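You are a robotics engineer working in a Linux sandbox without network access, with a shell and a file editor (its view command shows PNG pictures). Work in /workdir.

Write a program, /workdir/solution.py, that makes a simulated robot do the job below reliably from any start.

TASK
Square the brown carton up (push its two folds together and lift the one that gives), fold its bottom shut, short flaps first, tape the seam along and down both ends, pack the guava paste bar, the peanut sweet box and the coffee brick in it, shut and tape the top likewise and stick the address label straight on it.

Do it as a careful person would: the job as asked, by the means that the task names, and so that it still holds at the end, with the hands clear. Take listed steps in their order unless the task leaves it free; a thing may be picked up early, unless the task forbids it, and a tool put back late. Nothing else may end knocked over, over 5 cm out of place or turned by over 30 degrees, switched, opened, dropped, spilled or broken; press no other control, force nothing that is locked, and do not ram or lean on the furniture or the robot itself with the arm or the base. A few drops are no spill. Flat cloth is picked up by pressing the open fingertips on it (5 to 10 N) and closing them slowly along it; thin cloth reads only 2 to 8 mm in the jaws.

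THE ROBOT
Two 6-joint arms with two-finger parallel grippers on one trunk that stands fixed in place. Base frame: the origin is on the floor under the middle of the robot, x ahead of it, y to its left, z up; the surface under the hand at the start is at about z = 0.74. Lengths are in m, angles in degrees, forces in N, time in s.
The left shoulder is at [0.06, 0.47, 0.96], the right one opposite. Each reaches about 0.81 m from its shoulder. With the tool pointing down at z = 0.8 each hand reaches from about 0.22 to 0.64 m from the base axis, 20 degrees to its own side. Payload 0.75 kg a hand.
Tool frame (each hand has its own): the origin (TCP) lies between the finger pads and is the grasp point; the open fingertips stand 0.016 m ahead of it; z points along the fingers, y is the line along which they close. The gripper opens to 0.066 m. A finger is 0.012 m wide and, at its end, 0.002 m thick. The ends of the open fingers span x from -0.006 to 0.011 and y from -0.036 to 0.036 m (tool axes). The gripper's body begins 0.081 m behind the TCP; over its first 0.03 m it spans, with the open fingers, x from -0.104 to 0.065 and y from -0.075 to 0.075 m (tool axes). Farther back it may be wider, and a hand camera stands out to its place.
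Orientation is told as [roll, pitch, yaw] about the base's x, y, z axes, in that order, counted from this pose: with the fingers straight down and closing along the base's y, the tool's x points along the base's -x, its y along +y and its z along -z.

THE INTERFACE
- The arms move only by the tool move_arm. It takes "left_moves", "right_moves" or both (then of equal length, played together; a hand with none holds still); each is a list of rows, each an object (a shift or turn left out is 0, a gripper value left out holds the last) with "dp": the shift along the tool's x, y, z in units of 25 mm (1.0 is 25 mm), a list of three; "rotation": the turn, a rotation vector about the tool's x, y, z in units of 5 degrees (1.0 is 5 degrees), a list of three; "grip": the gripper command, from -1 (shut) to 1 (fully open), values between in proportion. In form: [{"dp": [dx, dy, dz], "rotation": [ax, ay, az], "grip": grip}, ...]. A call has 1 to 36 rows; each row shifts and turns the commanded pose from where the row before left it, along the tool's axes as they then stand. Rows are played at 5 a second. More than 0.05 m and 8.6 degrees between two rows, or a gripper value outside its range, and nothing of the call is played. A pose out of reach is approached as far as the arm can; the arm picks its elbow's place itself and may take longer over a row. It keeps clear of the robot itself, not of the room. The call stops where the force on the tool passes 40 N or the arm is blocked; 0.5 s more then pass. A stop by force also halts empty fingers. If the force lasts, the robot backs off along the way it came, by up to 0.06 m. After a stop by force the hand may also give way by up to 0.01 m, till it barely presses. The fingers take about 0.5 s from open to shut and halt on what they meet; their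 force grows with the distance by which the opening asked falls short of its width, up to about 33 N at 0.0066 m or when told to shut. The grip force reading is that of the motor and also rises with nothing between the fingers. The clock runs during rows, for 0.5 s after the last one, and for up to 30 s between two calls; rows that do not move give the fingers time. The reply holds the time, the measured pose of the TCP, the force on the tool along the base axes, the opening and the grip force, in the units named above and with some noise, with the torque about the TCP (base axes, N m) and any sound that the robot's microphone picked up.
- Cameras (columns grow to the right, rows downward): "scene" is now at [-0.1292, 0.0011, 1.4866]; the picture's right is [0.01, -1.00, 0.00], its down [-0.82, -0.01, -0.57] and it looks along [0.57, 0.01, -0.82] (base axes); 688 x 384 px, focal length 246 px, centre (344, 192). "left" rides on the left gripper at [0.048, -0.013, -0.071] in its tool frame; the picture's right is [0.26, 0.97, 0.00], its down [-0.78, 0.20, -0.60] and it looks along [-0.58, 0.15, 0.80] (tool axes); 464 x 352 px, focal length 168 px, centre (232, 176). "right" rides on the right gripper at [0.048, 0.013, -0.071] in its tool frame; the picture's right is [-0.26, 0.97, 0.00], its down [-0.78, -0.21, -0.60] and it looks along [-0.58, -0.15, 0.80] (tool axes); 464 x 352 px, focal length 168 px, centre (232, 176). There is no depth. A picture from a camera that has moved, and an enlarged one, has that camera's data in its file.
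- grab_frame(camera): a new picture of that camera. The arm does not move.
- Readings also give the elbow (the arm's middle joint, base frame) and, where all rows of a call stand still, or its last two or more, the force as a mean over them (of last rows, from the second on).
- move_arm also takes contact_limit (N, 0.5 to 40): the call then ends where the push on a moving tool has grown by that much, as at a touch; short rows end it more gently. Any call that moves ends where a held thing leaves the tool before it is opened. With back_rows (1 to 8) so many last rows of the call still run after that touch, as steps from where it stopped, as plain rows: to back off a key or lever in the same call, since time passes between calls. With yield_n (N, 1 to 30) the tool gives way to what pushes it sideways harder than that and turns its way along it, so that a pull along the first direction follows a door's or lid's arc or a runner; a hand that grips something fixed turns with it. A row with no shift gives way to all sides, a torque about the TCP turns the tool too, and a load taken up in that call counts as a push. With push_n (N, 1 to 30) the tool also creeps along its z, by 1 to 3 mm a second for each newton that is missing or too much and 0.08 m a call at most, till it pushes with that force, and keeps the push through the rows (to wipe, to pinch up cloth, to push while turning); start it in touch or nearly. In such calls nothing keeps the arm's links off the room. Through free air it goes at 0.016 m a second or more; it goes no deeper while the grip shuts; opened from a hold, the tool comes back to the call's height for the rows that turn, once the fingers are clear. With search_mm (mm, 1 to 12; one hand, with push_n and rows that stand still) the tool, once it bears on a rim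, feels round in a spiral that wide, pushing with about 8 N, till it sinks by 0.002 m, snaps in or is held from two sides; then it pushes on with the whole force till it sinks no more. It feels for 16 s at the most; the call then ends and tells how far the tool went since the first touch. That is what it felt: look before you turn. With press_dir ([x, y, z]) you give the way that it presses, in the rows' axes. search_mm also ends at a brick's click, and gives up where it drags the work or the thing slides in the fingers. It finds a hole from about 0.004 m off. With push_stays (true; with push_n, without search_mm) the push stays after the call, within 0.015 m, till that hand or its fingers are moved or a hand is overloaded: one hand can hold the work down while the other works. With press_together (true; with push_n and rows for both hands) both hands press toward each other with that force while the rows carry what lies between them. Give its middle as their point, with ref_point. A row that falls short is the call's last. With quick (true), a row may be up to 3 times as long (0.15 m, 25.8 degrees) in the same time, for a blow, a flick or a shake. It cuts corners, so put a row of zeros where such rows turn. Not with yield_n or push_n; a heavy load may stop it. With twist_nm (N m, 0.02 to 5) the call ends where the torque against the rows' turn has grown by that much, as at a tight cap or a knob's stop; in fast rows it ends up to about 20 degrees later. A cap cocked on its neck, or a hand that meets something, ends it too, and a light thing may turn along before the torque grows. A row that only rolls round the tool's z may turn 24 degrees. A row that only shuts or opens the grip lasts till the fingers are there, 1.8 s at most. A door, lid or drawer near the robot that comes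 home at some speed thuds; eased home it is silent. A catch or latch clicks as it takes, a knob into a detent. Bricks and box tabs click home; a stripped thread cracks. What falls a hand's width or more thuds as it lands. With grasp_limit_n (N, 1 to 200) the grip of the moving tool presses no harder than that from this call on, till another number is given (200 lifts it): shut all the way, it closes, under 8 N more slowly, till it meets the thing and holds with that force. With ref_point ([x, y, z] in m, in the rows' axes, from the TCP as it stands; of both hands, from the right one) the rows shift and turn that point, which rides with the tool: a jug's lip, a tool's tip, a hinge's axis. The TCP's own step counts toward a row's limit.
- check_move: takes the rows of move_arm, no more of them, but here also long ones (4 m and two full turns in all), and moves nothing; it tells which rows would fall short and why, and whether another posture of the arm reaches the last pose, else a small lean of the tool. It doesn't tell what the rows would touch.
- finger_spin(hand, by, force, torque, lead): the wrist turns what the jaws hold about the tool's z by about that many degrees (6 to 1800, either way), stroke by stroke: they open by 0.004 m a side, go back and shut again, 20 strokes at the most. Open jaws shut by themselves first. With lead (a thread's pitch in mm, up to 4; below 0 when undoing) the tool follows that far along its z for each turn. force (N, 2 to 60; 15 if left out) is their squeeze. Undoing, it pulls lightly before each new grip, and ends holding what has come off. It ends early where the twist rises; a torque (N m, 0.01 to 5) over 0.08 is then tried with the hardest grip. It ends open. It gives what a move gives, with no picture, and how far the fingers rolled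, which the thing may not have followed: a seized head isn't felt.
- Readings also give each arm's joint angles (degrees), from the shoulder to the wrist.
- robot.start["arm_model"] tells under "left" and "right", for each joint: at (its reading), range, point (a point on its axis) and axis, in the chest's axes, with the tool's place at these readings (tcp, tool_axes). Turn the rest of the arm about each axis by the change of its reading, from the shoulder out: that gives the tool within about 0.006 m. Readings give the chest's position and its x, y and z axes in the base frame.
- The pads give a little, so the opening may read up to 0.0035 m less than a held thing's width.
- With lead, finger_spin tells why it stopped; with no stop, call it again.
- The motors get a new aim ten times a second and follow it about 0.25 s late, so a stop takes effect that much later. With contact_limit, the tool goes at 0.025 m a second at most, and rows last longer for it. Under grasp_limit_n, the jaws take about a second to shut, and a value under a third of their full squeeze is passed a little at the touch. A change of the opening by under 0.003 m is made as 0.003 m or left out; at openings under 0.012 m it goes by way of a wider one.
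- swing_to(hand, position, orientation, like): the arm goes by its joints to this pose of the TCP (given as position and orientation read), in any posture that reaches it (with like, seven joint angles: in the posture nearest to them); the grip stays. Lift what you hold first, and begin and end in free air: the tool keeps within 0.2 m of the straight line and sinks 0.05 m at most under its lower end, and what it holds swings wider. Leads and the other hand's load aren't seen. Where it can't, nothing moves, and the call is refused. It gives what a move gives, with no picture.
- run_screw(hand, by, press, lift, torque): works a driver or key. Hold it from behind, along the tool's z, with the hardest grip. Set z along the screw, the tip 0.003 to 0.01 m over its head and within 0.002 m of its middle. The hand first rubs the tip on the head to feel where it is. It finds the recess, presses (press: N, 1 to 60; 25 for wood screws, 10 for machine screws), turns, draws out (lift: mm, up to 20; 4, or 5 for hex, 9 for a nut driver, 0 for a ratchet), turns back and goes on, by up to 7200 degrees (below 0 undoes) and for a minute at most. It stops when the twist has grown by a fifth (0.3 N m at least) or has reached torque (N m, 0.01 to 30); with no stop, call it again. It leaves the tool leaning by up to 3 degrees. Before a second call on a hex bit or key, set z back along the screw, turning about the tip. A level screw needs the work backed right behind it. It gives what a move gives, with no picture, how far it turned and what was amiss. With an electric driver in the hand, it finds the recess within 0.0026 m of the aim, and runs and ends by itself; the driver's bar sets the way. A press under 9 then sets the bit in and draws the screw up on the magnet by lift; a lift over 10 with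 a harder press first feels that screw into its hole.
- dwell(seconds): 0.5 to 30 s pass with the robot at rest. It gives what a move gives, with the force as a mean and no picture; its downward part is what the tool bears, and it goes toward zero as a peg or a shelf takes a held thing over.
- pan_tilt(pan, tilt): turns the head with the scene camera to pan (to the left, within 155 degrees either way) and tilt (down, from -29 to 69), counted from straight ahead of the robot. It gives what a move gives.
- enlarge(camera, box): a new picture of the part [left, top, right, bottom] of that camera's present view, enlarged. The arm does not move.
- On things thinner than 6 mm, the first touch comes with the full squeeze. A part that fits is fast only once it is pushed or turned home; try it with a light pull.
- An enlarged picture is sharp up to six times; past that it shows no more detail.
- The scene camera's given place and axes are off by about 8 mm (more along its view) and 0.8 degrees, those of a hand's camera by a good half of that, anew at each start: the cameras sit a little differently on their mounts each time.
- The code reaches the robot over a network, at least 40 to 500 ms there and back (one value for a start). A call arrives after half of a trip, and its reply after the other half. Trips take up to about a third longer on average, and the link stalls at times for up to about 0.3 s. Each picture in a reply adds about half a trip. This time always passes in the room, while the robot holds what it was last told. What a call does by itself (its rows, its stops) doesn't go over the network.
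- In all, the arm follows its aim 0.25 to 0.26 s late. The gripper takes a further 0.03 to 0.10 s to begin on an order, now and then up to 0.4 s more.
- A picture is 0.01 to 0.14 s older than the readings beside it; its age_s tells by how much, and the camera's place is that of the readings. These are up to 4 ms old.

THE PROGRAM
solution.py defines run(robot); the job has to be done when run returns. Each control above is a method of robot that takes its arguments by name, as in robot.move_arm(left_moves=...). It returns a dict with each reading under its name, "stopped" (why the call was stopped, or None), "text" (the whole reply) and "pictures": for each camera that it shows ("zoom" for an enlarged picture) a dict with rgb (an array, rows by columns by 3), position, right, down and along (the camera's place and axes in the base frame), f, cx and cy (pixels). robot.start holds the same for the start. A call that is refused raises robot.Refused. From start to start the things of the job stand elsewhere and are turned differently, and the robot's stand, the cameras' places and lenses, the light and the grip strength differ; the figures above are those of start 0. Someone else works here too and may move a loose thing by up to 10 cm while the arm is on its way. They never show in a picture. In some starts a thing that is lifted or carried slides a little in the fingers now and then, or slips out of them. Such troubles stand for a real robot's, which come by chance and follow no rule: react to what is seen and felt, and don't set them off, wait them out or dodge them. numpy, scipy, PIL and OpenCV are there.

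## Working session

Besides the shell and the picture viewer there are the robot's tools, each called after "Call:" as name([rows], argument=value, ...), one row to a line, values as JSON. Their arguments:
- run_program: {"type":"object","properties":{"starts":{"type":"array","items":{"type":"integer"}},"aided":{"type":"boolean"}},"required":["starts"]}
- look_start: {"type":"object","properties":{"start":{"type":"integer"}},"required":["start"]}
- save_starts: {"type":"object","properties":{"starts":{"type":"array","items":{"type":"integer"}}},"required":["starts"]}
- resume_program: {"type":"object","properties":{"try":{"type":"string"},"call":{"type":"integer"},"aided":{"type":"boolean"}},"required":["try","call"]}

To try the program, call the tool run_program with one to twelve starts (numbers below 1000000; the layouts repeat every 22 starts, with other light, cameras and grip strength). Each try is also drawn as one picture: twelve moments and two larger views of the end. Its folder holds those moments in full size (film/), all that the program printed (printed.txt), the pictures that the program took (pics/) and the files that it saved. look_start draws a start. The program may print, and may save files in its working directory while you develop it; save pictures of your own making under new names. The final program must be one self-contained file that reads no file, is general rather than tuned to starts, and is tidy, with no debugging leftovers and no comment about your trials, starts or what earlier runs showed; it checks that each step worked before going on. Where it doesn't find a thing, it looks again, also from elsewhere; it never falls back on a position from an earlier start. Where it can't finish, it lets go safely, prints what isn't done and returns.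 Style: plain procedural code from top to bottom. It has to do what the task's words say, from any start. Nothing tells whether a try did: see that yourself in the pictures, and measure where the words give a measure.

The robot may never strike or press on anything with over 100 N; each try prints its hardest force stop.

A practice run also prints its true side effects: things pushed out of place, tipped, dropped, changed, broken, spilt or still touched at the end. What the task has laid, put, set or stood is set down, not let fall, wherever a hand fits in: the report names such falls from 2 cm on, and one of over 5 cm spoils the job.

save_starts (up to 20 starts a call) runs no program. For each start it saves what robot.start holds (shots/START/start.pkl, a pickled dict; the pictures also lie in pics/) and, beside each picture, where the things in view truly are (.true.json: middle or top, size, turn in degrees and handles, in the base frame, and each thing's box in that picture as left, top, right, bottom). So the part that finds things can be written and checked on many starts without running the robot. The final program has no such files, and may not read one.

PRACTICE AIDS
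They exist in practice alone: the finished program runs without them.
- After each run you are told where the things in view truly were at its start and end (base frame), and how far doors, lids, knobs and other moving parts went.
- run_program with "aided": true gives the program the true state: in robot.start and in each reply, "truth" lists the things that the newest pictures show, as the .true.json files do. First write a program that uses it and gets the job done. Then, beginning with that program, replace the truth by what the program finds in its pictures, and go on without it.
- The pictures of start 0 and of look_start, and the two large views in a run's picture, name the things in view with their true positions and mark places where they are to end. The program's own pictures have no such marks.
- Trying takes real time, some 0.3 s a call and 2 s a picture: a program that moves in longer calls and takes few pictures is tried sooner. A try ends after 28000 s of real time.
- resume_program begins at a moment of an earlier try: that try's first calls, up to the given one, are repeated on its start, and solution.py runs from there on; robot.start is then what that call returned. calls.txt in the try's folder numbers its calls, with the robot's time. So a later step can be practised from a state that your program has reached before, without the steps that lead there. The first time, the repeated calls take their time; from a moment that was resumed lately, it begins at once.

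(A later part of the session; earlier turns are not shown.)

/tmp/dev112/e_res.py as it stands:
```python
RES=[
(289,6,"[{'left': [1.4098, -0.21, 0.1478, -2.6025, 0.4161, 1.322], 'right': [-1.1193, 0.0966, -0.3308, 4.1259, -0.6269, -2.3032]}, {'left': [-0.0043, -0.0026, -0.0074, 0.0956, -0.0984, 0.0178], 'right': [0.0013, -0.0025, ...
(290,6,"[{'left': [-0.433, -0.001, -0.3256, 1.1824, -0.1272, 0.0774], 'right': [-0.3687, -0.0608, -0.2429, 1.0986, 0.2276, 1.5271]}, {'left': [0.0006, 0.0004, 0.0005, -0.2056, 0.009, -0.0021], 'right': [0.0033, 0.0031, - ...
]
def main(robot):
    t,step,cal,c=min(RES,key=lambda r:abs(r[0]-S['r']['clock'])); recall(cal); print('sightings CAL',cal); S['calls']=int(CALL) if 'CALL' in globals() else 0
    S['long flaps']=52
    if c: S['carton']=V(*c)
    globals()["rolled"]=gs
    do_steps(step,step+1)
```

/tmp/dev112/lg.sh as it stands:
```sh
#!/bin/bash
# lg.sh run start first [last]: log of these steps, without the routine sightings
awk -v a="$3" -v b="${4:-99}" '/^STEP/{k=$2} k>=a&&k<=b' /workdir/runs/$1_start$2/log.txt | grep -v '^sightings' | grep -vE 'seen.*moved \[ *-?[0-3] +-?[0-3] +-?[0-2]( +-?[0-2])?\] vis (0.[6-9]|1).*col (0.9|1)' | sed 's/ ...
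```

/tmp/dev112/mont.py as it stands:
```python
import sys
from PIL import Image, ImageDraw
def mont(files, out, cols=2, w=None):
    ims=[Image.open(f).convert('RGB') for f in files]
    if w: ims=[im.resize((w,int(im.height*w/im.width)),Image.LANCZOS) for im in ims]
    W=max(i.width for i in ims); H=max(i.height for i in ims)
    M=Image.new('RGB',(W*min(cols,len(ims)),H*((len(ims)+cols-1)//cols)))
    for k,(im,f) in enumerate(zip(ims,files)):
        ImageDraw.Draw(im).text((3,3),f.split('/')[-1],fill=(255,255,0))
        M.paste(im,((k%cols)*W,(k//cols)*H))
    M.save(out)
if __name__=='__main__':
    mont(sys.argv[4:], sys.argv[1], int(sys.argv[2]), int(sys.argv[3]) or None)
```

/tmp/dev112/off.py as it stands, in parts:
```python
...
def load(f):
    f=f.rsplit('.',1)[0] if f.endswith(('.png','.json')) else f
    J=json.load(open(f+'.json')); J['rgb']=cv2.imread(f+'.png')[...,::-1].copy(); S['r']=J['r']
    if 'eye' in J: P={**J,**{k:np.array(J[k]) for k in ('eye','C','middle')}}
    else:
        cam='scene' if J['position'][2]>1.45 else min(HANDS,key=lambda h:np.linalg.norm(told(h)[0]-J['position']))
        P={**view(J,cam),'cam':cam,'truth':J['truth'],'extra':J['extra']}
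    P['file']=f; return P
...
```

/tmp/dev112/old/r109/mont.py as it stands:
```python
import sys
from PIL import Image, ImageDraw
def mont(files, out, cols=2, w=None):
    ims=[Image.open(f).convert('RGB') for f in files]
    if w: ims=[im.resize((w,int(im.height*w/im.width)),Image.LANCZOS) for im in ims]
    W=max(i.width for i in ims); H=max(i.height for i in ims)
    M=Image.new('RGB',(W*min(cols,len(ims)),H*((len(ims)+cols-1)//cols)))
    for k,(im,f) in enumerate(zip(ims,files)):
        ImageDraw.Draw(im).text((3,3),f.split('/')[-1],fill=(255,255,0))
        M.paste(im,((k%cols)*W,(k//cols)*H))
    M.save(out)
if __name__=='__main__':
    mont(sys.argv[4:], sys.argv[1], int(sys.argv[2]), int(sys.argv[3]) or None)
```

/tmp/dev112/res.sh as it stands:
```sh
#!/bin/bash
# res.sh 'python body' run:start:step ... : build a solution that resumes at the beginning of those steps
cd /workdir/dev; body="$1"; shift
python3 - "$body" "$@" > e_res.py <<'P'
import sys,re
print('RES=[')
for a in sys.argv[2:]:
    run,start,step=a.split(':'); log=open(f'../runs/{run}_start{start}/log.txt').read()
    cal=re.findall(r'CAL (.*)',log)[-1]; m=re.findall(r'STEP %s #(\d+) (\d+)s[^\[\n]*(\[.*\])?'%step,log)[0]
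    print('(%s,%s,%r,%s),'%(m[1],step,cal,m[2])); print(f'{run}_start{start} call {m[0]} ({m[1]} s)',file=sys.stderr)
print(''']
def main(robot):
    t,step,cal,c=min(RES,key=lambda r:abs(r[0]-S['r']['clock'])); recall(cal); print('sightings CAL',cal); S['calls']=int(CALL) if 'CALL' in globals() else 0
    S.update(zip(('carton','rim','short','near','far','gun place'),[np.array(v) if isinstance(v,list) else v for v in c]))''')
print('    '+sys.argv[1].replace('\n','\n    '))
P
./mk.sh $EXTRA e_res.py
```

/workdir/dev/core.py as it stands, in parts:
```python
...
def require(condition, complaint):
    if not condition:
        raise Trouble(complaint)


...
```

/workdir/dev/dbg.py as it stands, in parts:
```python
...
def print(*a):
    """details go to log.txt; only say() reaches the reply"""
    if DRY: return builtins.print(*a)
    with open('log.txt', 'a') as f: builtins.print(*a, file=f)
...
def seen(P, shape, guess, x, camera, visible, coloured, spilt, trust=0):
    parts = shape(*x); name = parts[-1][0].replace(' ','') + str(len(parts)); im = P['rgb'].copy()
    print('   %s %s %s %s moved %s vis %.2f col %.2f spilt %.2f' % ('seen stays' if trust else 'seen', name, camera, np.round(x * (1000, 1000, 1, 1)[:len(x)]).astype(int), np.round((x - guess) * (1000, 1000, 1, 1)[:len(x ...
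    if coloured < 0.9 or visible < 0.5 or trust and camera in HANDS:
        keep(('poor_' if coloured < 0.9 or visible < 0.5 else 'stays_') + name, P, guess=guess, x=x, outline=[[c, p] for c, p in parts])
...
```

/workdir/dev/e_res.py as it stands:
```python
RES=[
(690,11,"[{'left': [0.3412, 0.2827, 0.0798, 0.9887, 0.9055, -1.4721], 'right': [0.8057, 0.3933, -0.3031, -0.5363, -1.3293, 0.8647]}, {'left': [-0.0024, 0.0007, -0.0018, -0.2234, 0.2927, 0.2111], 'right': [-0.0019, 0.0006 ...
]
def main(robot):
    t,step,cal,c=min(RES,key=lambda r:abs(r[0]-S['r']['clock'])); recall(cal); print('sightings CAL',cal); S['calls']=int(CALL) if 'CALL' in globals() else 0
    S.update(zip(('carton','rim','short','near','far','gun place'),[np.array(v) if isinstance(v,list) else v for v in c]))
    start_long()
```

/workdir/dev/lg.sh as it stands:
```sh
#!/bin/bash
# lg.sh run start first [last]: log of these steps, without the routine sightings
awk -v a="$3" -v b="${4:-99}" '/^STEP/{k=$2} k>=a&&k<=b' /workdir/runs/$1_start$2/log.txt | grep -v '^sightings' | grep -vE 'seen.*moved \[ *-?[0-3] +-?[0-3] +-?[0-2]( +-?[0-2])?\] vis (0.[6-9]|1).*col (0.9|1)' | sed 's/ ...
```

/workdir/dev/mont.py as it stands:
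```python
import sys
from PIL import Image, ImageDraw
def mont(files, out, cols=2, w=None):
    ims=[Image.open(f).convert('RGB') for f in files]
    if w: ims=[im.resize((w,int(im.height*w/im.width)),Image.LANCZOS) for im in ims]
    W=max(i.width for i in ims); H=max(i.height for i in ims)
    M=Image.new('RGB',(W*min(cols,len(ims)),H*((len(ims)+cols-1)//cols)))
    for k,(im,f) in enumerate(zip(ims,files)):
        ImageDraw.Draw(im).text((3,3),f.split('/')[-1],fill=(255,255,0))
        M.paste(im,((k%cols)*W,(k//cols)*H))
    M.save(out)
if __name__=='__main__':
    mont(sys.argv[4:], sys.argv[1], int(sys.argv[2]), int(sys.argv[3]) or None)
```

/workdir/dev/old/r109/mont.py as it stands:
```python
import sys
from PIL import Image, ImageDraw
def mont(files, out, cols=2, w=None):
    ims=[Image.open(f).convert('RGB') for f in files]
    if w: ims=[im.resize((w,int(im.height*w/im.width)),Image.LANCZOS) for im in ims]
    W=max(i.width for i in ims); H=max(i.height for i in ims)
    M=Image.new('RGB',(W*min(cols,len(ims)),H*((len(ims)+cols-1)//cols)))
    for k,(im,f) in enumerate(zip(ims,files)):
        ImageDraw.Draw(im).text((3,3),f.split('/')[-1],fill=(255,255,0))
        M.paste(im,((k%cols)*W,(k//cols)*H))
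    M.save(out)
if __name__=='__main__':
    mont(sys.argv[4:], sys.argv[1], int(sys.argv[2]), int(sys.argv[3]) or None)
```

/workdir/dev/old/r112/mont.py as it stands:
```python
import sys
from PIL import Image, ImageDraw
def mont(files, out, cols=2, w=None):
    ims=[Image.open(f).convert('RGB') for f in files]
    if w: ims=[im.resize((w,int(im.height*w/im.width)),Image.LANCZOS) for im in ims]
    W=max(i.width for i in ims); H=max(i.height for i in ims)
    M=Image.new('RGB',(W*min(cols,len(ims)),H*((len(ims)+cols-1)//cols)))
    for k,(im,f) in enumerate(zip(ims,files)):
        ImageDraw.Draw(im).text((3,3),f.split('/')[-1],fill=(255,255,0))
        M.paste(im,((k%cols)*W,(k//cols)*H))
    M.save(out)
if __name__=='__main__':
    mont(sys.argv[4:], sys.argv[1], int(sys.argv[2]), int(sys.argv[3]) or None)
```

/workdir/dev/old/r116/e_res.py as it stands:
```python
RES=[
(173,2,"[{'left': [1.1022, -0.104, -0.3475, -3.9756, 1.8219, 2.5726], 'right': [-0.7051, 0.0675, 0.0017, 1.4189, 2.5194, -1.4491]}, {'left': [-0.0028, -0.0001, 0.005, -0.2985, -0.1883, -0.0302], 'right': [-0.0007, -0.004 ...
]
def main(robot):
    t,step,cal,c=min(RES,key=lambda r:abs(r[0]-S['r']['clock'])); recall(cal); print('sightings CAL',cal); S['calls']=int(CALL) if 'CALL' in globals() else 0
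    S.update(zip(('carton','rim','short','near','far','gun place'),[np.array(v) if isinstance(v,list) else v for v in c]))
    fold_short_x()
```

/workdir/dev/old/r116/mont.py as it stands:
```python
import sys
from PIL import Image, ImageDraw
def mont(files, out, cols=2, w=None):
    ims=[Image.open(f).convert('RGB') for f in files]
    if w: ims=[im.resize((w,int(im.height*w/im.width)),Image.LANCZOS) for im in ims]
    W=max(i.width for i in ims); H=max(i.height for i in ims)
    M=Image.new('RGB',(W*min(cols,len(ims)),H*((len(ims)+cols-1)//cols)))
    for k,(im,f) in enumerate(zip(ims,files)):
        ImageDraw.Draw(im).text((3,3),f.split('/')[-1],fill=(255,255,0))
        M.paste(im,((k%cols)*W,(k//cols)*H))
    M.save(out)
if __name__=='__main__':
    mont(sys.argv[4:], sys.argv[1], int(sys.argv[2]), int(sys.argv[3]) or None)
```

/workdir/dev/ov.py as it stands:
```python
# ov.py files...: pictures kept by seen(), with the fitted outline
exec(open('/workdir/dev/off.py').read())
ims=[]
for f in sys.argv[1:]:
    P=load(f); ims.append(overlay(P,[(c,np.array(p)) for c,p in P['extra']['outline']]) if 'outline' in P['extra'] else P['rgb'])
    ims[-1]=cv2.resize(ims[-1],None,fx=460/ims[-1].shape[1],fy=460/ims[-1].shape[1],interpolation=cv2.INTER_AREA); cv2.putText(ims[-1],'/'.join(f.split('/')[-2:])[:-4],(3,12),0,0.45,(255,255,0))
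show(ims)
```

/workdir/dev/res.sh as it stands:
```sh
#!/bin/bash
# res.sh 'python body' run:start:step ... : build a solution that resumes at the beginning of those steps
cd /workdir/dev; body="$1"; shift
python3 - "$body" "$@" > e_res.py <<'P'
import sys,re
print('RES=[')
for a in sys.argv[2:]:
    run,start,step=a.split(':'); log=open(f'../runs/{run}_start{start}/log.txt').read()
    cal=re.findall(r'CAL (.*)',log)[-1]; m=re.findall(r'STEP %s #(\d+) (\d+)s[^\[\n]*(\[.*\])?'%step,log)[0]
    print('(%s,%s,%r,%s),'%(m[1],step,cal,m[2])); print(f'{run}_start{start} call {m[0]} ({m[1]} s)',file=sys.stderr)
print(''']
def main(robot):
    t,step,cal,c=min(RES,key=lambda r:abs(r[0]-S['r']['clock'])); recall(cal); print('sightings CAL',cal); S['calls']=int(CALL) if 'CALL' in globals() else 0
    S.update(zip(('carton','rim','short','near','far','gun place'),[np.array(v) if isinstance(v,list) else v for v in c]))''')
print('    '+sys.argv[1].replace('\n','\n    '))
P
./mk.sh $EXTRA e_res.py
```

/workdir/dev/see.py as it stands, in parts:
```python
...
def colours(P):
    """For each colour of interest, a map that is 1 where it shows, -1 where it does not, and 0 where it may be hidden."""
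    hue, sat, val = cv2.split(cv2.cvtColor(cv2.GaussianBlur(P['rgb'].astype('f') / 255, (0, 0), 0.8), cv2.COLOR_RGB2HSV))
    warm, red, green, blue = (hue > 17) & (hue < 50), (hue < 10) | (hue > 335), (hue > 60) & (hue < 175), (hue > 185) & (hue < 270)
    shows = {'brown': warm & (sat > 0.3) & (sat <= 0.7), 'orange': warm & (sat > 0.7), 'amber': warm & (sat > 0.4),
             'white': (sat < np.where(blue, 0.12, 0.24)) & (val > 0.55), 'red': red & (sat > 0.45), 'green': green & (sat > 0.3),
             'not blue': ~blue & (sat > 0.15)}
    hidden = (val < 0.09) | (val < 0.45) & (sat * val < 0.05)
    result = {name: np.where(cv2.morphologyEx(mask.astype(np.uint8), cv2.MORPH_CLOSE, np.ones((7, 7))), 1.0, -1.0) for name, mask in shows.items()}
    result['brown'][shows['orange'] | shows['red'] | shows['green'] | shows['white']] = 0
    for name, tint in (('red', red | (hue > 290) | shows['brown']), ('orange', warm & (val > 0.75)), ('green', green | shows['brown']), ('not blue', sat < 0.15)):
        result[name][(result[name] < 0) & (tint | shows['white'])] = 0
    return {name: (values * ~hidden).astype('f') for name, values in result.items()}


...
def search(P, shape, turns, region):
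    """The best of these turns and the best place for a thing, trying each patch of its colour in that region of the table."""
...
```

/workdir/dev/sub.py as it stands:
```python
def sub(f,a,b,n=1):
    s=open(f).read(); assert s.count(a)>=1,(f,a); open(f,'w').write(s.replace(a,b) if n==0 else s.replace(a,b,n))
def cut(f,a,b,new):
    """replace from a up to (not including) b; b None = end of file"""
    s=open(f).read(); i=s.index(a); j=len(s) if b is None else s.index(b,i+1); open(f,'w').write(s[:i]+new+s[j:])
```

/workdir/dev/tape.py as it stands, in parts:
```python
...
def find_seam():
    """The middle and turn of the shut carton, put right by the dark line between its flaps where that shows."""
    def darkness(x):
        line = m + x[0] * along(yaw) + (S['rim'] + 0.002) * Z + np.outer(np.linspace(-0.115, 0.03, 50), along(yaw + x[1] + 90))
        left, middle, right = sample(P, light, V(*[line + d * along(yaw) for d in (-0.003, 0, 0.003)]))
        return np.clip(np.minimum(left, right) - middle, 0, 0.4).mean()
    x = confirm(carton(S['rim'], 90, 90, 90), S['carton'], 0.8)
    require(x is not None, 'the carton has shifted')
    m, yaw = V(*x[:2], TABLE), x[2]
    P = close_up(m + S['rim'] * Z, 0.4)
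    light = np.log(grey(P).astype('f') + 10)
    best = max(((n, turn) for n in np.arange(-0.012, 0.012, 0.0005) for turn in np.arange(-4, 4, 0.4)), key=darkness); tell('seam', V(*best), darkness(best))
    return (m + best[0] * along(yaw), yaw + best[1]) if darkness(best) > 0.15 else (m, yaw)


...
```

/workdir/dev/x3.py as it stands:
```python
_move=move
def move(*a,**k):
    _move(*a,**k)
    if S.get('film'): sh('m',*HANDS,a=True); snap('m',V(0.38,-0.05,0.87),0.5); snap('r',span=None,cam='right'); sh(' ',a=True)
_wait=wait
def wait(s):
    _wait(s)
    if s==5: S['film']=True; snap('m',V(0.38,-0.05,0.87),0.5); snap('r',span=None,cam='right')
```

```bash
cd /workdir/dev; grep -h -E '^(leant|started)' ../runs/12[25]_start*/log.txt | sed 's/  */ /g' | awk '{printf "%s%s", (/^leant/? substr($0,12,200) : " => " substr($0,14,80) "\n"), ""}' | sed -E 's/F[-0-9,]+ w[0-9.]+//g; s/in\[[^]]*\] [-0-9.]+ +=>/=>/' | cut -c1-170; EXTRA=x3.py ./res.sh 'start_long()' 125:50:11
```

```text
|l 356 93 856 lag -8,0,-8  |r 353 -94 856 lag -6,-1,-7  btf=52 ltf=106 rtf=109 => btf=26 ltf=85 rtf=84 in[427, -1, 748] -91.0 
|l 361 95 856 lag -8,1,-8  |r 355 -92 857 lag -8,1,-9  btf=52 ltf=103 rtf=107 => btf=26 ltf=84 rtf=85 in[432, -2, 748] -92.0 
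|l 364 98 857 lag -8,1,-9  |r 357 -88 856 lag -8,-1,-8  btf=52 ltf=109 rtf=109 => btf=26 ltf=84 rtf=84 in[441, -1, 748] -92.0 
|l 359 95 856 lag -8,2,-8  |r 355 -89 858 lag -8,-2,-9  btf=51 ltf=110 rtf=109 => btf=26 ltf=84 rtf=85 in[431, 0, 748] -92.0 
|l 356 98 857 lag -8,2,-9  |r 345 -86 856 lag -7,-1,-8  btf=52 ltf=105 rtf=110 => btf=27 ltf=86 rtf=83 in[423, 2, 748] -94.0 
|l 358 97 857 lag -9,-0,-9  |r 355 -90 857 lag -8,-1,-8  btf=52 ltf=104 rtf=110 => btf=27 ltf=84 rtf=85 in[429, 1, 748] -91.0 
|l 364 99 858 lag -9,2,-10  |r 359 -85 857 lag -8,-2,-9  btf=52 ltf=109 rtf=111 => btf=26 ltf=84 rtf=85 in[436, 4, 748] -91.0 
|l 361 95 857 lag -7,3,-9  |r 356 -91 856 lag -9,0,-8  btf=52 ltf=109 rtf=104 => btf=26 ltf=84 rtf=85 in[438, -2, 748] -92.0 
|l 364 104 855 lag -9,-1,-7  |r 353 -84 855 lag -8,-1,-6  btf=52 ltf=106 rtf=109 => btf=26 ltf=84 rtf=85 in[431, 7, 748] -93.0 
|l 356 95 856 lag -7,1,-8  |r 353 -91 854 lag -7,-0,-6  btf=52 ltf=109 rtf=109 => btf=27 ltf=86 rtf=84 in[427, 2, 748] -91.0 
|l 352 96 856 lag -8,-1,-7  |r 351 -93 855 lag -7,-1,-7  btf=52 ltf=99 rtf=109 => btf=14 ltf=78 rtf=83 in[410, -102, 774] -84.0 
|l 369 107 856 lag -8,1,-8  |r 356 -81 855 lag -8,1,-6  btf=52 ltf=100 rtf=102 => btf=26 ltf=84 rtf=84 in[441, 6, 748] -95.0 
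|l 358 93 856 lag -8,1,-8  |r 355 -93 857 lag -7,-1,-8  btf=50 ltf=108 rtf=106 => btf=26 ltf=84 rtf=84 in[430, -2, 748] -91.0 
|l 363 95 856 lag -7,2,-8  |r 357 -89 856 lag -7,-1,-8  btf=52 ltf=109 rtf=108 => btf=26 ltf=86 rtf=83 in[441, -3, 748] -92.0 
|l 369 104 857 lag -7,1,-8  |r 354 -81 856 lag -6,-2,-7  btf=52 ltf=109 rtf=101 => btf=27 ltf=84 rtf=84 in[436, 3, 748] -96.0 
|l 363 99 857 lag -7,2,-9  |r 355 -85 857 lag -8,-3,-9  btf=52 ltf=110 rtf=109 => btf=26 ltf=86 rtf=82 in[431, 7, 748] -93.0 
|l 361 99 858 lag -8,-0,-9  |r 356 -87 856 lag -7,-2,-8  btf=53 ltf=109 rtf=109 => btf=27 ltf=86 rtf=83 in[433, 5, 748] -92.0 
|l 366 99 855 lag -6,1,-7  |r 357 -86 855 lag -7,-2,-7  btf=53 ltf=106 rtf=109 => btf=27 ltf=84 rtf=85 in[441, 3, 748] -93.0 125_start50 call 396 (573 s)
```

Call:
resume_program(try="125_start50", call=396, aided=true)

```text
start 50: the program ran to its end; ended at 614 s after 43 calls; force stops 0; side effects: none; picture: runs/127_start50/film.png
truly, at the start (base frame, m): brown carton middle [0.461, 0.108, 0.742], turned -82.0 degrees; guava paste bar middle [0.322, 0.361, 0.759], turned 90.0 degrees; brown carton inside top [0.417, 0.102, 0.828], turned -82.0 degrees; peanut sweet box middle [0.41, 0.406, 0.759], turned 96.0 degrees; coffee brick middle [0.54, 0.374, 0.761], turned 62.0 degrees; address label middle [0.533, -0.461, 0.815], turned -83.0 degrees; brown carton back bottom flap middle [0.392, -0.073, 0.752], turned to 0.0 degrees (shut 90.0, open 0.0); brown carton back wall middle [0.485, -0.06, 0.752], turned to 178.0 degrees (shut 90.0, open 0.0); brown carton front bottom flap middle [0.368, 0.095, 0.742], turned to 0.0 degrees (shut 90.0, open 0.0); brown carton left bottom flap middle [0.367, 0.13,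 0.749], turned to 0.0 degrees (shut 90.0, open 0.0); brown carton left wall middle [0.456, 0.143, 0.749], turned to 2.0 degrees (shut 90.0, open 0.0); brown carton back top flap middle [0.578, -0.047, 0.752], turned to 0.0 degrees (shut 90.0, open 0.0); red tape gun middle [0.485, -0.266, 0.769], turned -11.0 degrees; brown carton left top flap middle [0.545, 0.156, 0.749], turned to 0.0 degrees (shut 90.0, open 0.0); brown carton front top flap middle [0.554, 0.122, 0.742], turned to 0.0 degrees (shut 90.0, open 0.0)
truly, at the end (base frame, m): brown carton middle [0.52, 0.004, 0.792], turned -94.0 degrees; coffee brick middle [0.443, 0.009, 0.765], turned -4.0 degrees; address label middle [0.533, -0.461, 0.815], turned -83.0 degrees; label feeder middle [0.559, -0.458, 0.777], turned -83.0 degrees; red tape gun middle [0.494, -0.272, 0.769], turned -13.0 degrees
truly, parts that move: brown carton back bottom flap turns from 90 (shut) to 0 (open) degrees: 0 at the start, 0 to 90.4 on the way, 90 at the end; brown carton back wall turns from 90 (shut) to 0 (open) degrees: 178 at the start, 45 to 178 on the way, 89.1 at the end; brown carton front bottom flap turns from 90 (shut) to 0 (open) degrees: 0 at the start, -1.4 to 90.3 on the way, 90 at the end; brown carton left bottom flap turns from 90 (shut) to 0 (open) degrees: 0 at the start, 0 to 143.1 on the way, 89.7 at the end; brown carton left wall turns from 90 (shut) to 0 (open) degrees: 2 at the start, 2 to 135 on the way, 90.9 at the end; brown carton back top flap turns from 90 (shut) to 0 (open) degrees: 0 at the start, -1.5 to 52.6 on the way, 26.6 at the end; brown carton left top flap turns from 90 (shut) to 0 (open) degrees: 0 at the start, 0 to 129.2 on the way, 86.3 at the end; brown carton front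 top flap turns from 90 (shut) to 0 (open) degrees: 0 at the start, -1.2 to 2.3 on the way, -1.2 at the end
```

```bash
cd /workdir/dev; cat ../runs/127_start50/log.txt | sed 's/  */ /g' | cut -c1-170; R=../runs/127_start50; python3 mont.py /tmp/m.png 4 460 $(ls $R/s*_m.png | head -4) $(ls $R/s*_r.png | head -4); awk '$1>=494 && $1<=512' ../runs/125_start45/calls.txt | cut -c1-150
```

```text
sightings CAL [{'left': [-0.9021, -0.1665, -0.4192, 0.9409, -1.7649, -1.1401], 'right': [-0.4732, 0.029, -0.2688, -0.199, 0.0931, -3.253]}, {'left': [-0.002, 0.0006, 0.00
 seen brown5 scene [430 3 -3] moved [2 0 0] vis 0.96 col 0.99 spilt 0.08
 seen stays brown5 scene [430 3 -3] moved [ 0 -1 0] vis 0.96 col 0.99 spilt 0.08
pinch 586s |l 349 100 853 lag 0,2,-0 F-2,2,7 w2.5 |r 340 -86 853 lag -1,-0,-0 F-2,-4,8 w2.5 ltf=98 rtf=97 br[512, -1, 792] -92.0 
leant 590s |l 365 99 857 lag -7,2,-9 F0,-1,14 w2.5 |r 356 -86 857 lag -8,-0,-9 F-7,-6,17 w2.5 btf=52 ltf=109 rtf=109 br[513, -1, 792] -92.0 
m 598s |l 355 100 861 lag 0,1,-6 F4,-1,1 w2.5 |r 346 -85 861 lag -1,-1,-6 F5,1,-0 w2.5 btf=28 ltf=86 rtf=84 br[510, 0, 792] -92.0 
 598s btf=28 ltf=86 rtf=84 br[510, 0, 792] -92.0 
m 600s |l 353 100 862 lag 4,4,-2 F3,-5,-4 w26.5 |r 343 -87 864 lag 4,-3,-5 F2,4,-2 w26.5 btf=27 ltf=94 br[518, -1, 792] -93.0 
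 600s btf=27 ltf=94 br[518, -1, 792] -93.0 
m 602s |l 367 128 878 lag 1,0,1 F4,-3,-5 w26.5 |r 355 -114 880 lag 1,-0,-1 F8,6,-5 w26.5 btf=27 ltf=86 rtf=83 br[520, 4, 792] -94.0 
 602s btf=27 ltf=86 rtf=83 br[520, 4, 792] -94.0 
m 604s |l 395 206 919 lag -2,0,0 F1,-1,-5 w26.5 |r 372 -195 920 lag -0,-0,-1 F8,3,-4 w26.5 btf=27 ltf=86 rtf=83 br[520, 4, 792] -94.0 
 604s btf=27 ltf=86 rtf=83 br[520, 4, 792] -94.0 
started 604s btf=27 ltf=86 rtf=83 br[520, 4, 792] -94.0 
m 605s |l 414 248 955 lag 1,-0,1 F1,-1,-4 w26.5 |r 372 -195 920 lag -0,0,-1 F7,3,-4 w26.5 btf=27 ltf=86 rtf=83 br[520, 4, 792] -94.0 
 605s btf=27 ltf=86 rtf=83 br[520, 4, 792] -94.0 
m 607s |l 385 272 1036 lag -1,-0,4 F1,-1,-4 w26.5 |r 372 -195 920 lag 0,0,-1 F7,2,-4 w26.5 btf=27 ltf=86 rtf=83 br[520, 4, 792] -94.0 
 607s btf=27 ltf=86 rtf=83 br[520, 4, 792] -94.0 
m 610s |l 386 528 1096 lag -0,-0,2 F5,0,3 w26.5 |r 388 -237 959 lag 1,-1,-2 F1,0,-6 w26.5 btf=27 ltf=86 rtf=83 br[520, 4, 792] -94.0 
 610s btf=27 ltf=86 rtf=83 br[520, 4, 792] -94.0 
m 612s |l 386 528 1096 lag -0,-0,2 F6,0,3 w26.5 |r 359 -263 1040 lag -1,-1,1 F1,1,-4 w26.5 btf=27 ltf=86 rtf=83 br[520, 4, 792] -94.0 
 612s btf=27 ltf=86 rtf=83 br[520, 4, 792] -94.0 
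494 689.5 s swing_to
495 689.5 s enlarge
496 691.7 s swing_to
497 693.8 s swing_to
498 695.0 s move_arm
499 695.1 s enlarge
500 697.0 s move_arm
501 698.4 s move_arm
502 699.6 s move_arm
503 701.2 s move_arm
504 704.1 s move_arm
505 705.7 s move_arm
506 711.3 s dwell
507 713.3 s move_arm
508 714.9 s move_arm
509 716.3 s move_arm
510 717.9 s move_arm
511 718.9 s move_arm
512 720.1 s move_arm
```

View /tmp/m.png

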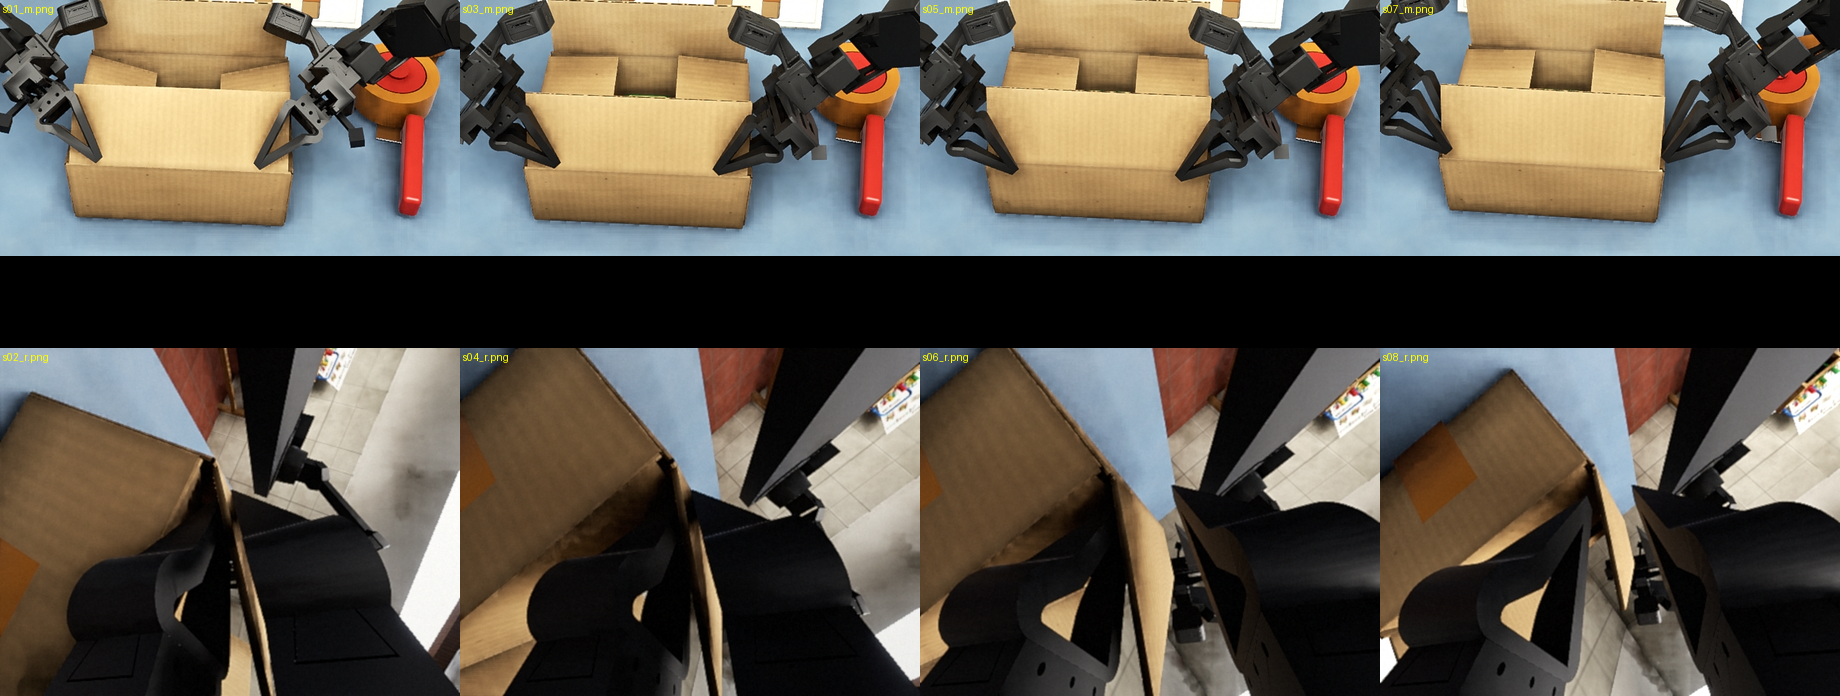

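```bash
cd /workdir/dev; W=170 ./lg.sh 125 47 12 | head -14; python3 ov.py $(ls ../runs/125_start47/*poor_brown*.png | tail -2); echo; grep -h -A1 '^held' ../runs/12[25]_start*/log.txt | grep seen | awk '{print $(NF-4),$(NF-2),$NF}' | sort -k2 | head -12 | tr '\n' '|'
```

```text
STEP 12 #477 672s taping the top [[0.4123200835731862, -0.04193549821464557, 62.292458258102826], 0.1025, 85, 52, 52, [0.5599082497089253, -0.3023915118476669, 4.02818564
 seen red3 scene [ 571 -304 3] moved [0 5 3] vis 0.99 col 0.96 spilt 0.05
shut 680s |r 522 -323 762 lag 1,-2,1 F-2,-0,5 w21.8 
eased 684s |r 523 -323 927 lag 0,-1,6 F1,2,-8 w21.8 
eased 686s |r 523 -323 928 lag 0,-1,5 F2,1,-9 w21.8 
 seen stays brown5 scene [411 -43 62] moved [-1 0 0] vis 0.58 col 0.95 spilt 0.08
held 703s |l 338 -10 861 lag 0,0,0 F-1,2,23 w42.9 in[407, -42, 748] -28.0 
 seen brown5 scene [409 -43 63] moved [-3 1 0] vis 0.60 col 0.89 spilt 0.00
laid 718s |r 517 -322 761 lag -3,-1,17 F-7,-3,9 w21.8 
TROUBLE #507 722s the carton has shifted | tape:1336 run_tape:1281 find_seam:1251
at 722s |l 338 -11 862 lag -0,1,-0 F0,2,24 w42.9 |r 515 -324 903 lag -0,2,20 F0,-1,-4 w52.8 
 seen red3 scene [ 567 -301 4] moved [0 6 4] vis 0.99 col 0.96 spilt 0.05
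shut 740s |r 519 -321 764 lag 0,-1,-1 F0,-1,6 w21.8 
eased 744s |r 518 -321 929 lag 1,-1,4 F2,0,-9 w21.8 

0.60 0.89 0.00|0.61 0.89 0.00|0.60 0.89 0.01|0.60 0.89 0.01|0.61 0.89 0.01|0.61 0.89 0.01|0.63 0.94 0.00|0.67 0.94 0.09|0.65 0.95 0.00|0.61 0.96 0.00|0.61 0.96 0.00|0.63 0.96 0.00|
```

View /tmp/m.png

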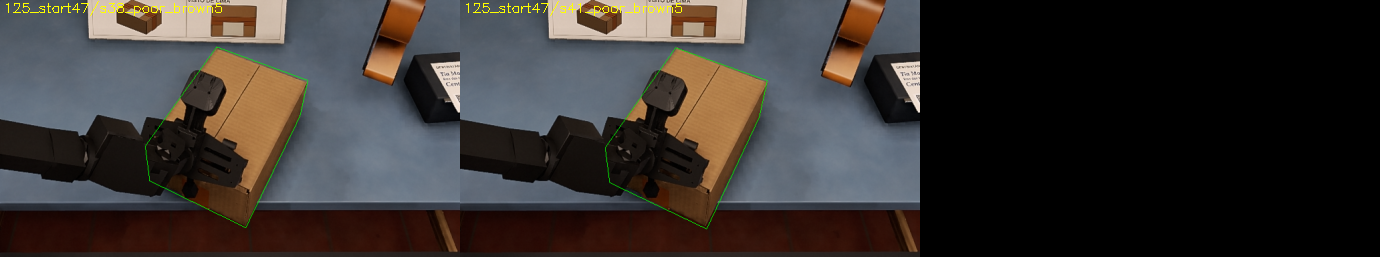

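```bash
cd /workdir/dev; python3 - <<'E'
from sub import *
sub('see.py',"(val < 0.45) & (sat * val < 0.05)","(val < 0.45) & ((sat * val < 0.05) | ~blue & (sat < 0.3))")
sub('tape.py',"S['carton'], 0.8)\n    require(x is not None, 'the carton has shifted')","S['carton'], 0.8, trust=40)\n    require(x is not None, 'the carton has shifted')")
E
cat > marg.py <<'E'
import re,glob,sys,collections,numpy as np
D=collections.defaultdict(list)
for run in sys.argv[1:]:
  for f in glob.glob(f'../runs/{run}_start*/log.txt'):
    step=-1
    for l in open(f):
        if l.startswith('STEP'): step=int(l.split()[1])
        m=re.search(r'seen( stays)? (\w+) (\w+) .*vis (\S+) col (\S+) spilt (\S+)',l)
        if m: D[(m[2],m[3],m[1] or '')].append((float(m[4]),float(m[5]),float(m[6]),f.split('start')[1].split('/')[0]+':%d'%step))
for k,v in sorted(D.items()):
    f=lambda i,s:' '.join('%.2f@%s'%(r[i],r[3]) for r in sorted([r for r in v if r[1]>0.3],key=lambda r:s*r[i])[:4])
    print(*k,len(v),'| vis',f(0,1),'| col',f(1,1))
E
python3 marg.py 122 125
```

```text
brown1 scene  154 | vis 0.83@46:1 0.90@41:1 0.90@41:1 0.90@41:2 | col 0.95@46:1 0.96@43:1 0.96@43:1 0.96@43:1
brown1 scene  stays 57 | vis 0.91@12:1 0.91@41:2 0.91@44:1 0.91@41:2 | col 0.97@15:1 0.97@12:1 0.97@5:1 0.97@43:1
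brown5 scene  504 | vis 0.57@44:12 0.58@8:12 0.58@46:12 0.59@53:12 | col 0.89@47:12 0.89@47:12 0.89@47:12 0.89@47:12
brown5 scene  stays 354 | vis 0.49@41:13 0.52@43:13 0.53@43:13 0.53@50:13 | col 0.94@8:13 0.94@41:5 0.94@45:11 0.94@45:11
green1 left  29 | vis 0.18@43:9 0.36@43:9 0.42@46:9 0.43@46:9 | col 0.68@51:9 0.70@51:9 0.70@51:9 0.70@51:9
green1 left  stays 28 | vis 0.55@43:9 0.55@49:9 0.65@43:9 0.66@42:9 | col 0.88@43:9 0.90@43:9 0.93@43:9 0.93@43:9
green1 scene  96 | vis 0.80@44:9 0.80@44:9 0.84@47:9 0.84@47:9 | col 0.87@45:9 0.87@45:9 0.89@3:1 0.89@3:1
notblue1 left  stays 1 | vis 0.93@15:7 | col 0.85@15:7
notblue3 right  stays 3 | vis 0.76@45:5 0.78@45:5 0.85@45:5 | col 1.00@45:5 1.00@45:5 1.00@45:5
orange1 left  21 | vis 0.53@44:8 0.75@12:8 0.77@49:8 0.78@43:8 | col 0.90@42:8 0.91@44:8 0.96@5:8 0.96@46:8
orange1 left  stays 20 | vis 0.87@53:8 0.93@3:8 0.93@45:8 0.94@51:8 | col 0.79@50:8 0.82@45:8 0.89@53:8 0.94@42:8
orange1 scene  82 | vis 0.96@44:8 0.96@47:1 0.96@47:1 0.96@47:1 | col 0.81@12:1 0.81@12:1 0.81@12:8 0.81@12:8
red1 left  22 | vis 0.70@42:7 0.70@5:7 0.73@12:7 0.73@43:7 | col 0.82@47:7 0.84@51:7 0.92@15:7 0.93@12:7
red1 left  stays 23 | vis 0.49@15:7 0.60@15:7 0.62@3:7 0.63@15:7 | col 0.52@15:7 0.88@47:7 0.89@43:7 0.91@43:7
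red1 scene  86 | vis 0.87@43:1 0.87@43:7 0.87@47:1 0.87@47:7 | col 0.94@43:1 0.94@43:1 0.94@43:7 0.94@43:7
red3 right  stays 51 | vis 0.74@45:5 0.75@45:5 0.82@45:5 0.82@45:5 | col 0.74@45:5 0.75@45:5 0.76@45:5 0.80@45:5
red3 scene  220 | vis 0.98@42:5 0.98@42:5 0.98@42:5 0.98@42:5 | col 0.90@45:5 0.91@45:5 0.92@46:12 0.92@46:12
white1 right  8 | vis 0.59@41:13 0.60@41:13 0.61@41:13 0.61@41:13 | col 0.98@41:13 0.98@41:13 0.99@41:13 0.99@41:13
white1 scene  88 | vis 0.07@52:13 0.14@5:13 0.23@41:13 0.24@41:13 | col 0.46@5:13 0.46@41:13 0.47@41:13 0.47@41:13
white1 scene  stays 19 | vis 0.68@41:13 0.70@41:13 0.70@41:13 0.71@41:13 | col 0.50@41:13 0.50@41:13 0.51@41:13 0.52@41:13
```

```bash
cd /workdir/dev; W=150 ./lg.sh 125 45 5 5 | grep -v '   roll' | head -32; python3 ov.py $(ls ../runs/125_start45/*red3*.png | head -5) $(ls ../runs/125_start45/*trouble.png | head -1) $(ls ../runs/125_start50/*poor_orange*.png) $(ls ../runs/122_start12/*poor_orange*.png | head -1) $(ls ../runs/122_start15/*poor_red1*.png | head -1); python3 -c "
import json,glob
for f in sorted(glob.glob('../runs/125_start45/*trouble.json'))[:4]: print(json.load(open(f))['truth']['red tape gun'])"
```

```text
STEP 5 #184 264s taping the bottom [[0.3997730470578335, -0.034453604699481916, 60.499359209826565], 0.187, 80, 52, 52]
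 seen brown5 scene [392 -34 65] moved [-8 0 5] vis 0.95 col 0.98 spilt 0.02
carried 275s |l 342 80 831 lag -1,0,-1 F-4,5,2 |r 475 -160 833 lag -1,0,-0 F-8,-2,2 fbf=52 lbf=88 rbf=88 in[407, -42, 921] -28.0 
shut 294s |r 454 -341 761 lag 1,-1,2 F-1,-1,3 w21.8 
eased 298s |r 457 -342 932 lag -2,0,1 F1,1,-9 w21.8 
eased 300s |r 456 -342 932 lag -2,-0,1 F1,0,-9 w21.8 
 stop: row 28 (right hand): the held thing left the tool
TROUBLE #212 308s a move was cut short (stopped in row 28 (right hand): the held thing left the tool) | tape:1336 run_tape:1278
at 308s |l 387 528 1098 lag -2,-1,-0 F-1,-1,0 |r 506 -297 1057 lag 0,0,0 F-3,1,-1 HEARD thud
 seen red3 scene [ 666 -305 124] moved [ 25 -38 4] vis 0.99 col 0.93 spilt 0.05
 seen stays red3 right [ 675 -307 125] moved [ 8 -2 0] vis 0.75 col 0.75 spilt 0.05
 seen stays notblue3 right [ 671 -306 125] moved [ 5 -2 1] vis 0.78 col 1.00 spilt 0.10
 !reach right [ 0.7124 -0.335 0.763 ] [ 13. 71. 28. -5. 61. -165.]
 !reach right [ 0.7124 -0.335 0.763 ] [ 13. 71. 28. -5. 61. -165.]
shut 318s |r 728 -333 798 lag -16,-2,-35 F2,1,14 
 !reach right [ 0.7124 -0.335 0.763 ] [ 13. 71. 28. -5. 61. -165.]
TROUBLE #225 319s the tape gun is not between the fingers | tape:1333 take_gun:1199
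at 319s |l 388 528 1098 lag -2,-1,0 F-1,-0,-0 |r 725 -322 797 lag -13,-13,-34 F-6,0,15 w51.8 
 seen red3 scene [ 656 -324 121] moved [ 27 -35 1] vis 0.99 col 0.93 spilt 0.06
 seen stays red3 right [ 661 -327 120] moved [ 6 -3 0] vis 0.74 col 0.74 spilt 0.05
shut 332s |r 714 -350 798 lag -18,-7,-35 F9,3,16 
TROUBLE #240 334s the tape gun is not between the fingers | tape:1333 take_gun:1199
at 334s |l 388 528 1098 lag -2,-1,0 F-0,0,-0 |r 713 -342 797 lag -17,-15,-34 F1,3,16 w51.8 
 seen red3 scene [ 643 -351 132] moved [ 13 -53 22] vis 0.99 col 0.94 spilt 0.06
 seen stays red3 right [ 648 -353 132] moved [ 5 -2 -1] vis 0.82 col 0.76 spilt 0.01
shut 347s |r 692 -365 768 lag -4,-10,-5 F2,3,8 w28.5 
 stop: row 9 (right hand): passed its limit at 40 N 
TROUBLE #255 350s a move was cut short (stopped in row 9 (right hand): the force on the tool passed its limit at 40 N (the readings are from after the
at 350s |l 388 528 1098 lag -2,-1,0 F0,0,0 |r 680 -347 825 lag 0,0,0 F4,1,-1 w23.0 
laid 372s |r 455 -345 781 lag -0,3,-3 F-0,-0,11 w23.0 
 seen red3 scene [ 410 -360 -182] moved [ 5 3 -2] vis 1.00 col 0.91 spilt 0.05
 seen stays red3 right [ 411 -360 -182] moved [2 0 0] vis 0.82 col 0.80 spilt 0.01
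{'name': 'red tape gun', 'centre': [0.666, -0.314, 0.769], 'size': [0.307, 0.125, 0.058], 'yaw': 124.0, 'tilt': 0, 'foot_top_z': [0.74, 0.798], 'handles': [[0.732, -0.381, 0.769]], 'at': 307.5}
{'name': 'red tape gun', 'centre': [0.67, -0.33, 0.773], 'size': [0.307, 0.125, 0.058], 'yaw': 129.0, 'tilt': 6, 'foot_top_z': [0.728, 0.818], 'handles': [[0.742, -0.391, 0.763]], 'at': 318.8}
{'name': 'red tape gun', 'centre': [0.655, -0.357, 0.773], 'size': [0.307, 0.125, 0.058], 'yaw': 139.0, 'tilt': 6, 'foot_top_z': [0.728, 0.818], 'handles': [[0.736, -0.405, 0.763]], 'at': 333.6}
{'name': 'red tape gun', 'centre': [0.635, -0.363, 0.807], 'size': [0.307, 0.125, 0.058], 'yaw': 169.0, 'tilt': 20, 'foot_top_z': [0.722, 0.891], 'handles': [[0.724, -0.363, 0.839]], 'at': 349.6}
```

View /tmp/m.png

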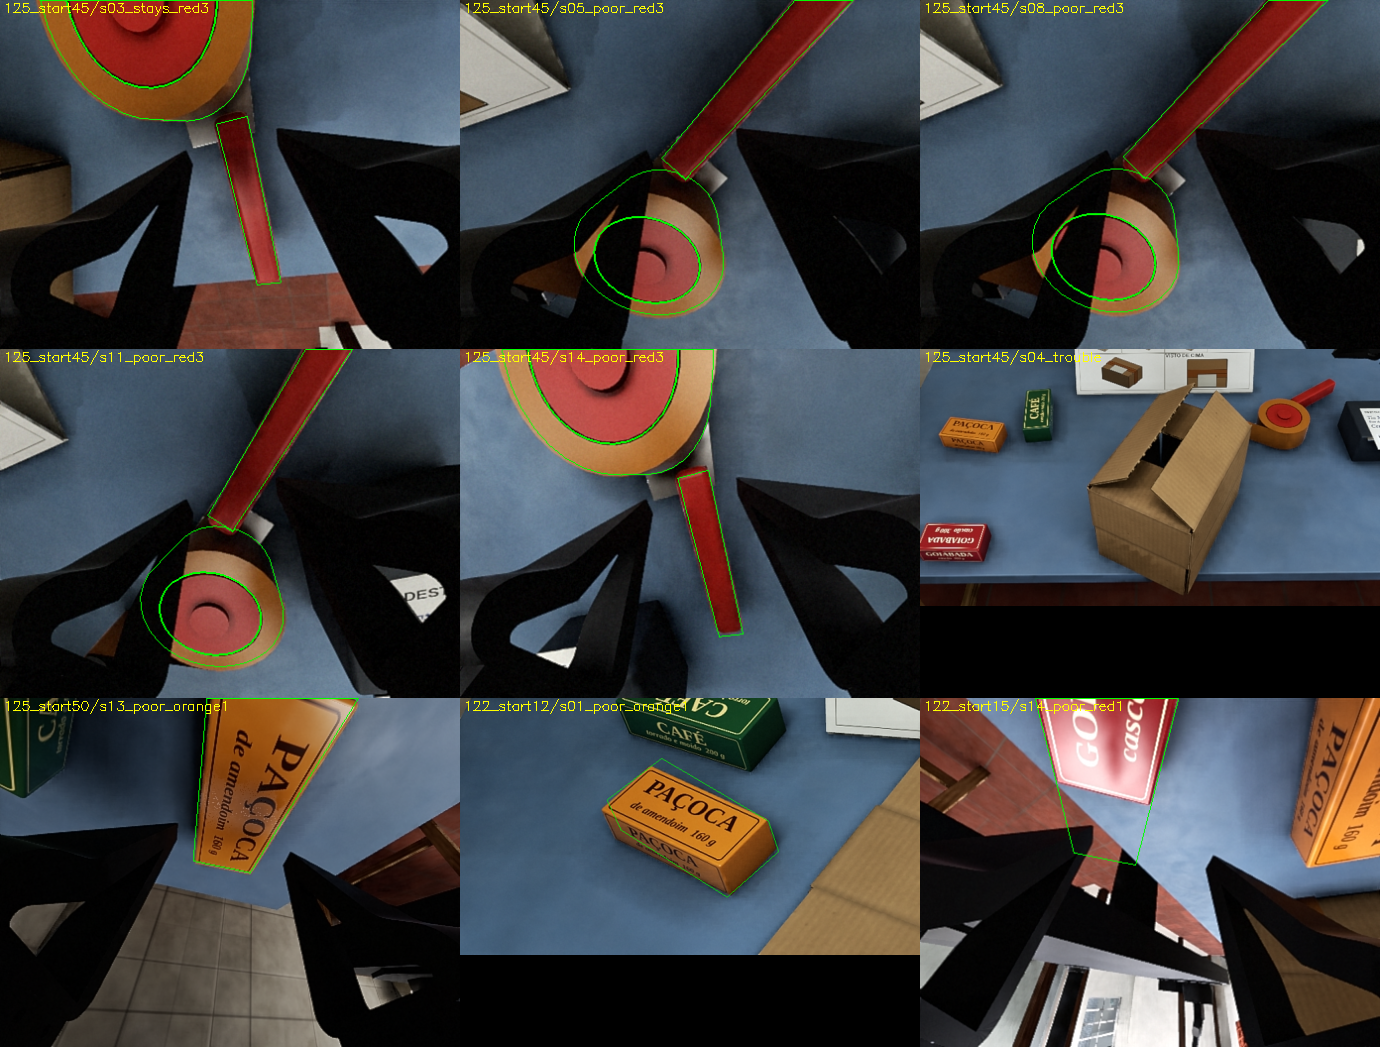

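```bash
cd /workdir/dev; for rs in 122_start8 122_start15 125_start53; do echo == $rs; grep -B3 -A3 -E 'left the tool.*(lay_gun|take_gun|run_tape)' ../runs/$rs/log.txt | grep -v stop: | sed 's/  */ /g' | cut -c1-150; done; python3 - <<'E'
import json,glob
for rs in ('122_start8','122_start15','125_start53'):
  for f in sorted(glob.glob(f'../runs/{rs}/*trouble.json')): t=json.load(open(f))['truth']['red tape gun']; print(rs,f[-16:],t['centre'],t['yaw'],t['tilt'],t['at'])
E
```

```text
== 122_start8
 seen stays red3 right [ 504 -260 1] moved [-4 1 0] vis 1.00 col 0.95 spilt 0.01
shut 279s |r 456 -279 764 lag 0,1,-1 F1,1,8 w21.7 
TROUBLE #187 282s a move was cut short (stopped in row 7 (right hand): the held thing left the tool) | tape:1333 take_gun:1203
at 282s |l 387 528 1099 lag -1,-0,-1 F-1,0,-0 |r 458 -279 862 lag 0,0,0 F0,0,0 
 seen brown5 scene [411 -38 61] moved [-1 0 0] vis 0.89 col 0.99 spilt 0.08
 seen red3 scene [ 492 -278 2] moved [0 3 2] vis 0.99 col 0.96 spilt 0.05
== 122_start15
 roll 128,-50,32 at 124,8,-40 F 13,12,-1 w24.6 
 roll 130,35,55 at 124,2,37 F 3,3,-8 w23.7 
TROUBLE #317 510s a move was cut short (stopped in row 8 (right hand): the held thing left the tool) | tape:1339 lay_gun:1218
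at 510s |l 452 14 948 lag -0,-0,0 F-0,0,22 w46.0 |r 403 -296 811 lag 0,0,0 F2,0,3 
 seen brown5 scene [401 -34 61] moved [-1 0 0] vis 0.80 col 0.97 spilt 0.02
 seen brown5 scene [400 -34 61] moved [-1 0 0] vis 0.81 col 0.97 spilt 0.02
== 125_start53
 roll 128,-50,32 at 127,9,-45 F 14,11,0 w23.2 
 roll 130,35,55 at 126,3,28 F 2,3,-9 w23.2 
TROUBLE #348 591s a move was cut short (stopped in row 7 (right hand): the held thing left the tool) | tape:1339 lay_gun:1218
at 591s |l 445 19 946 lag -1,0,0 F-0,0,22 w45.9 |r 464 -305 820 lag 0,0,0 F-0,0,-0 
 seen brown5 scene [395 -32 61] moved [0 0 0] vis 0.79 col 0.98 spilt 0.04
 seen brown5 scene [395 -33 60] moved [ 0 -1 0] vis 0.79 col 0.98 spilt 0.04
122_start8 s04_trouble.json [0.487, -0.277, 0.769] 2.0 0 281.7
122_start15 s06_trouble.json [0.458, -0.277, 0.769] 1.0 0 384.9
122_start15 s10_trouble.json [0.442, -0.289, 0.769] -8.0 0 510.0
122_start15 s16_trouble.json [0.442, -0.289, 0.769] -8.0 0 569.8
122_start15 s18_trouble.json [0.442, -0.289, 0.769] -8.0 0 593.3
122_start15 s29_trouble.json [0.442, -0.289, 0.769] -8.0 0 693.9
125_start53 s07_trouble.json [0.521, -0.277, 0.769] 9.0 0 463.0
125_start53 s12_trouble.json [0.495, -0.3, 0.769] -6.0 0 591.2
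```

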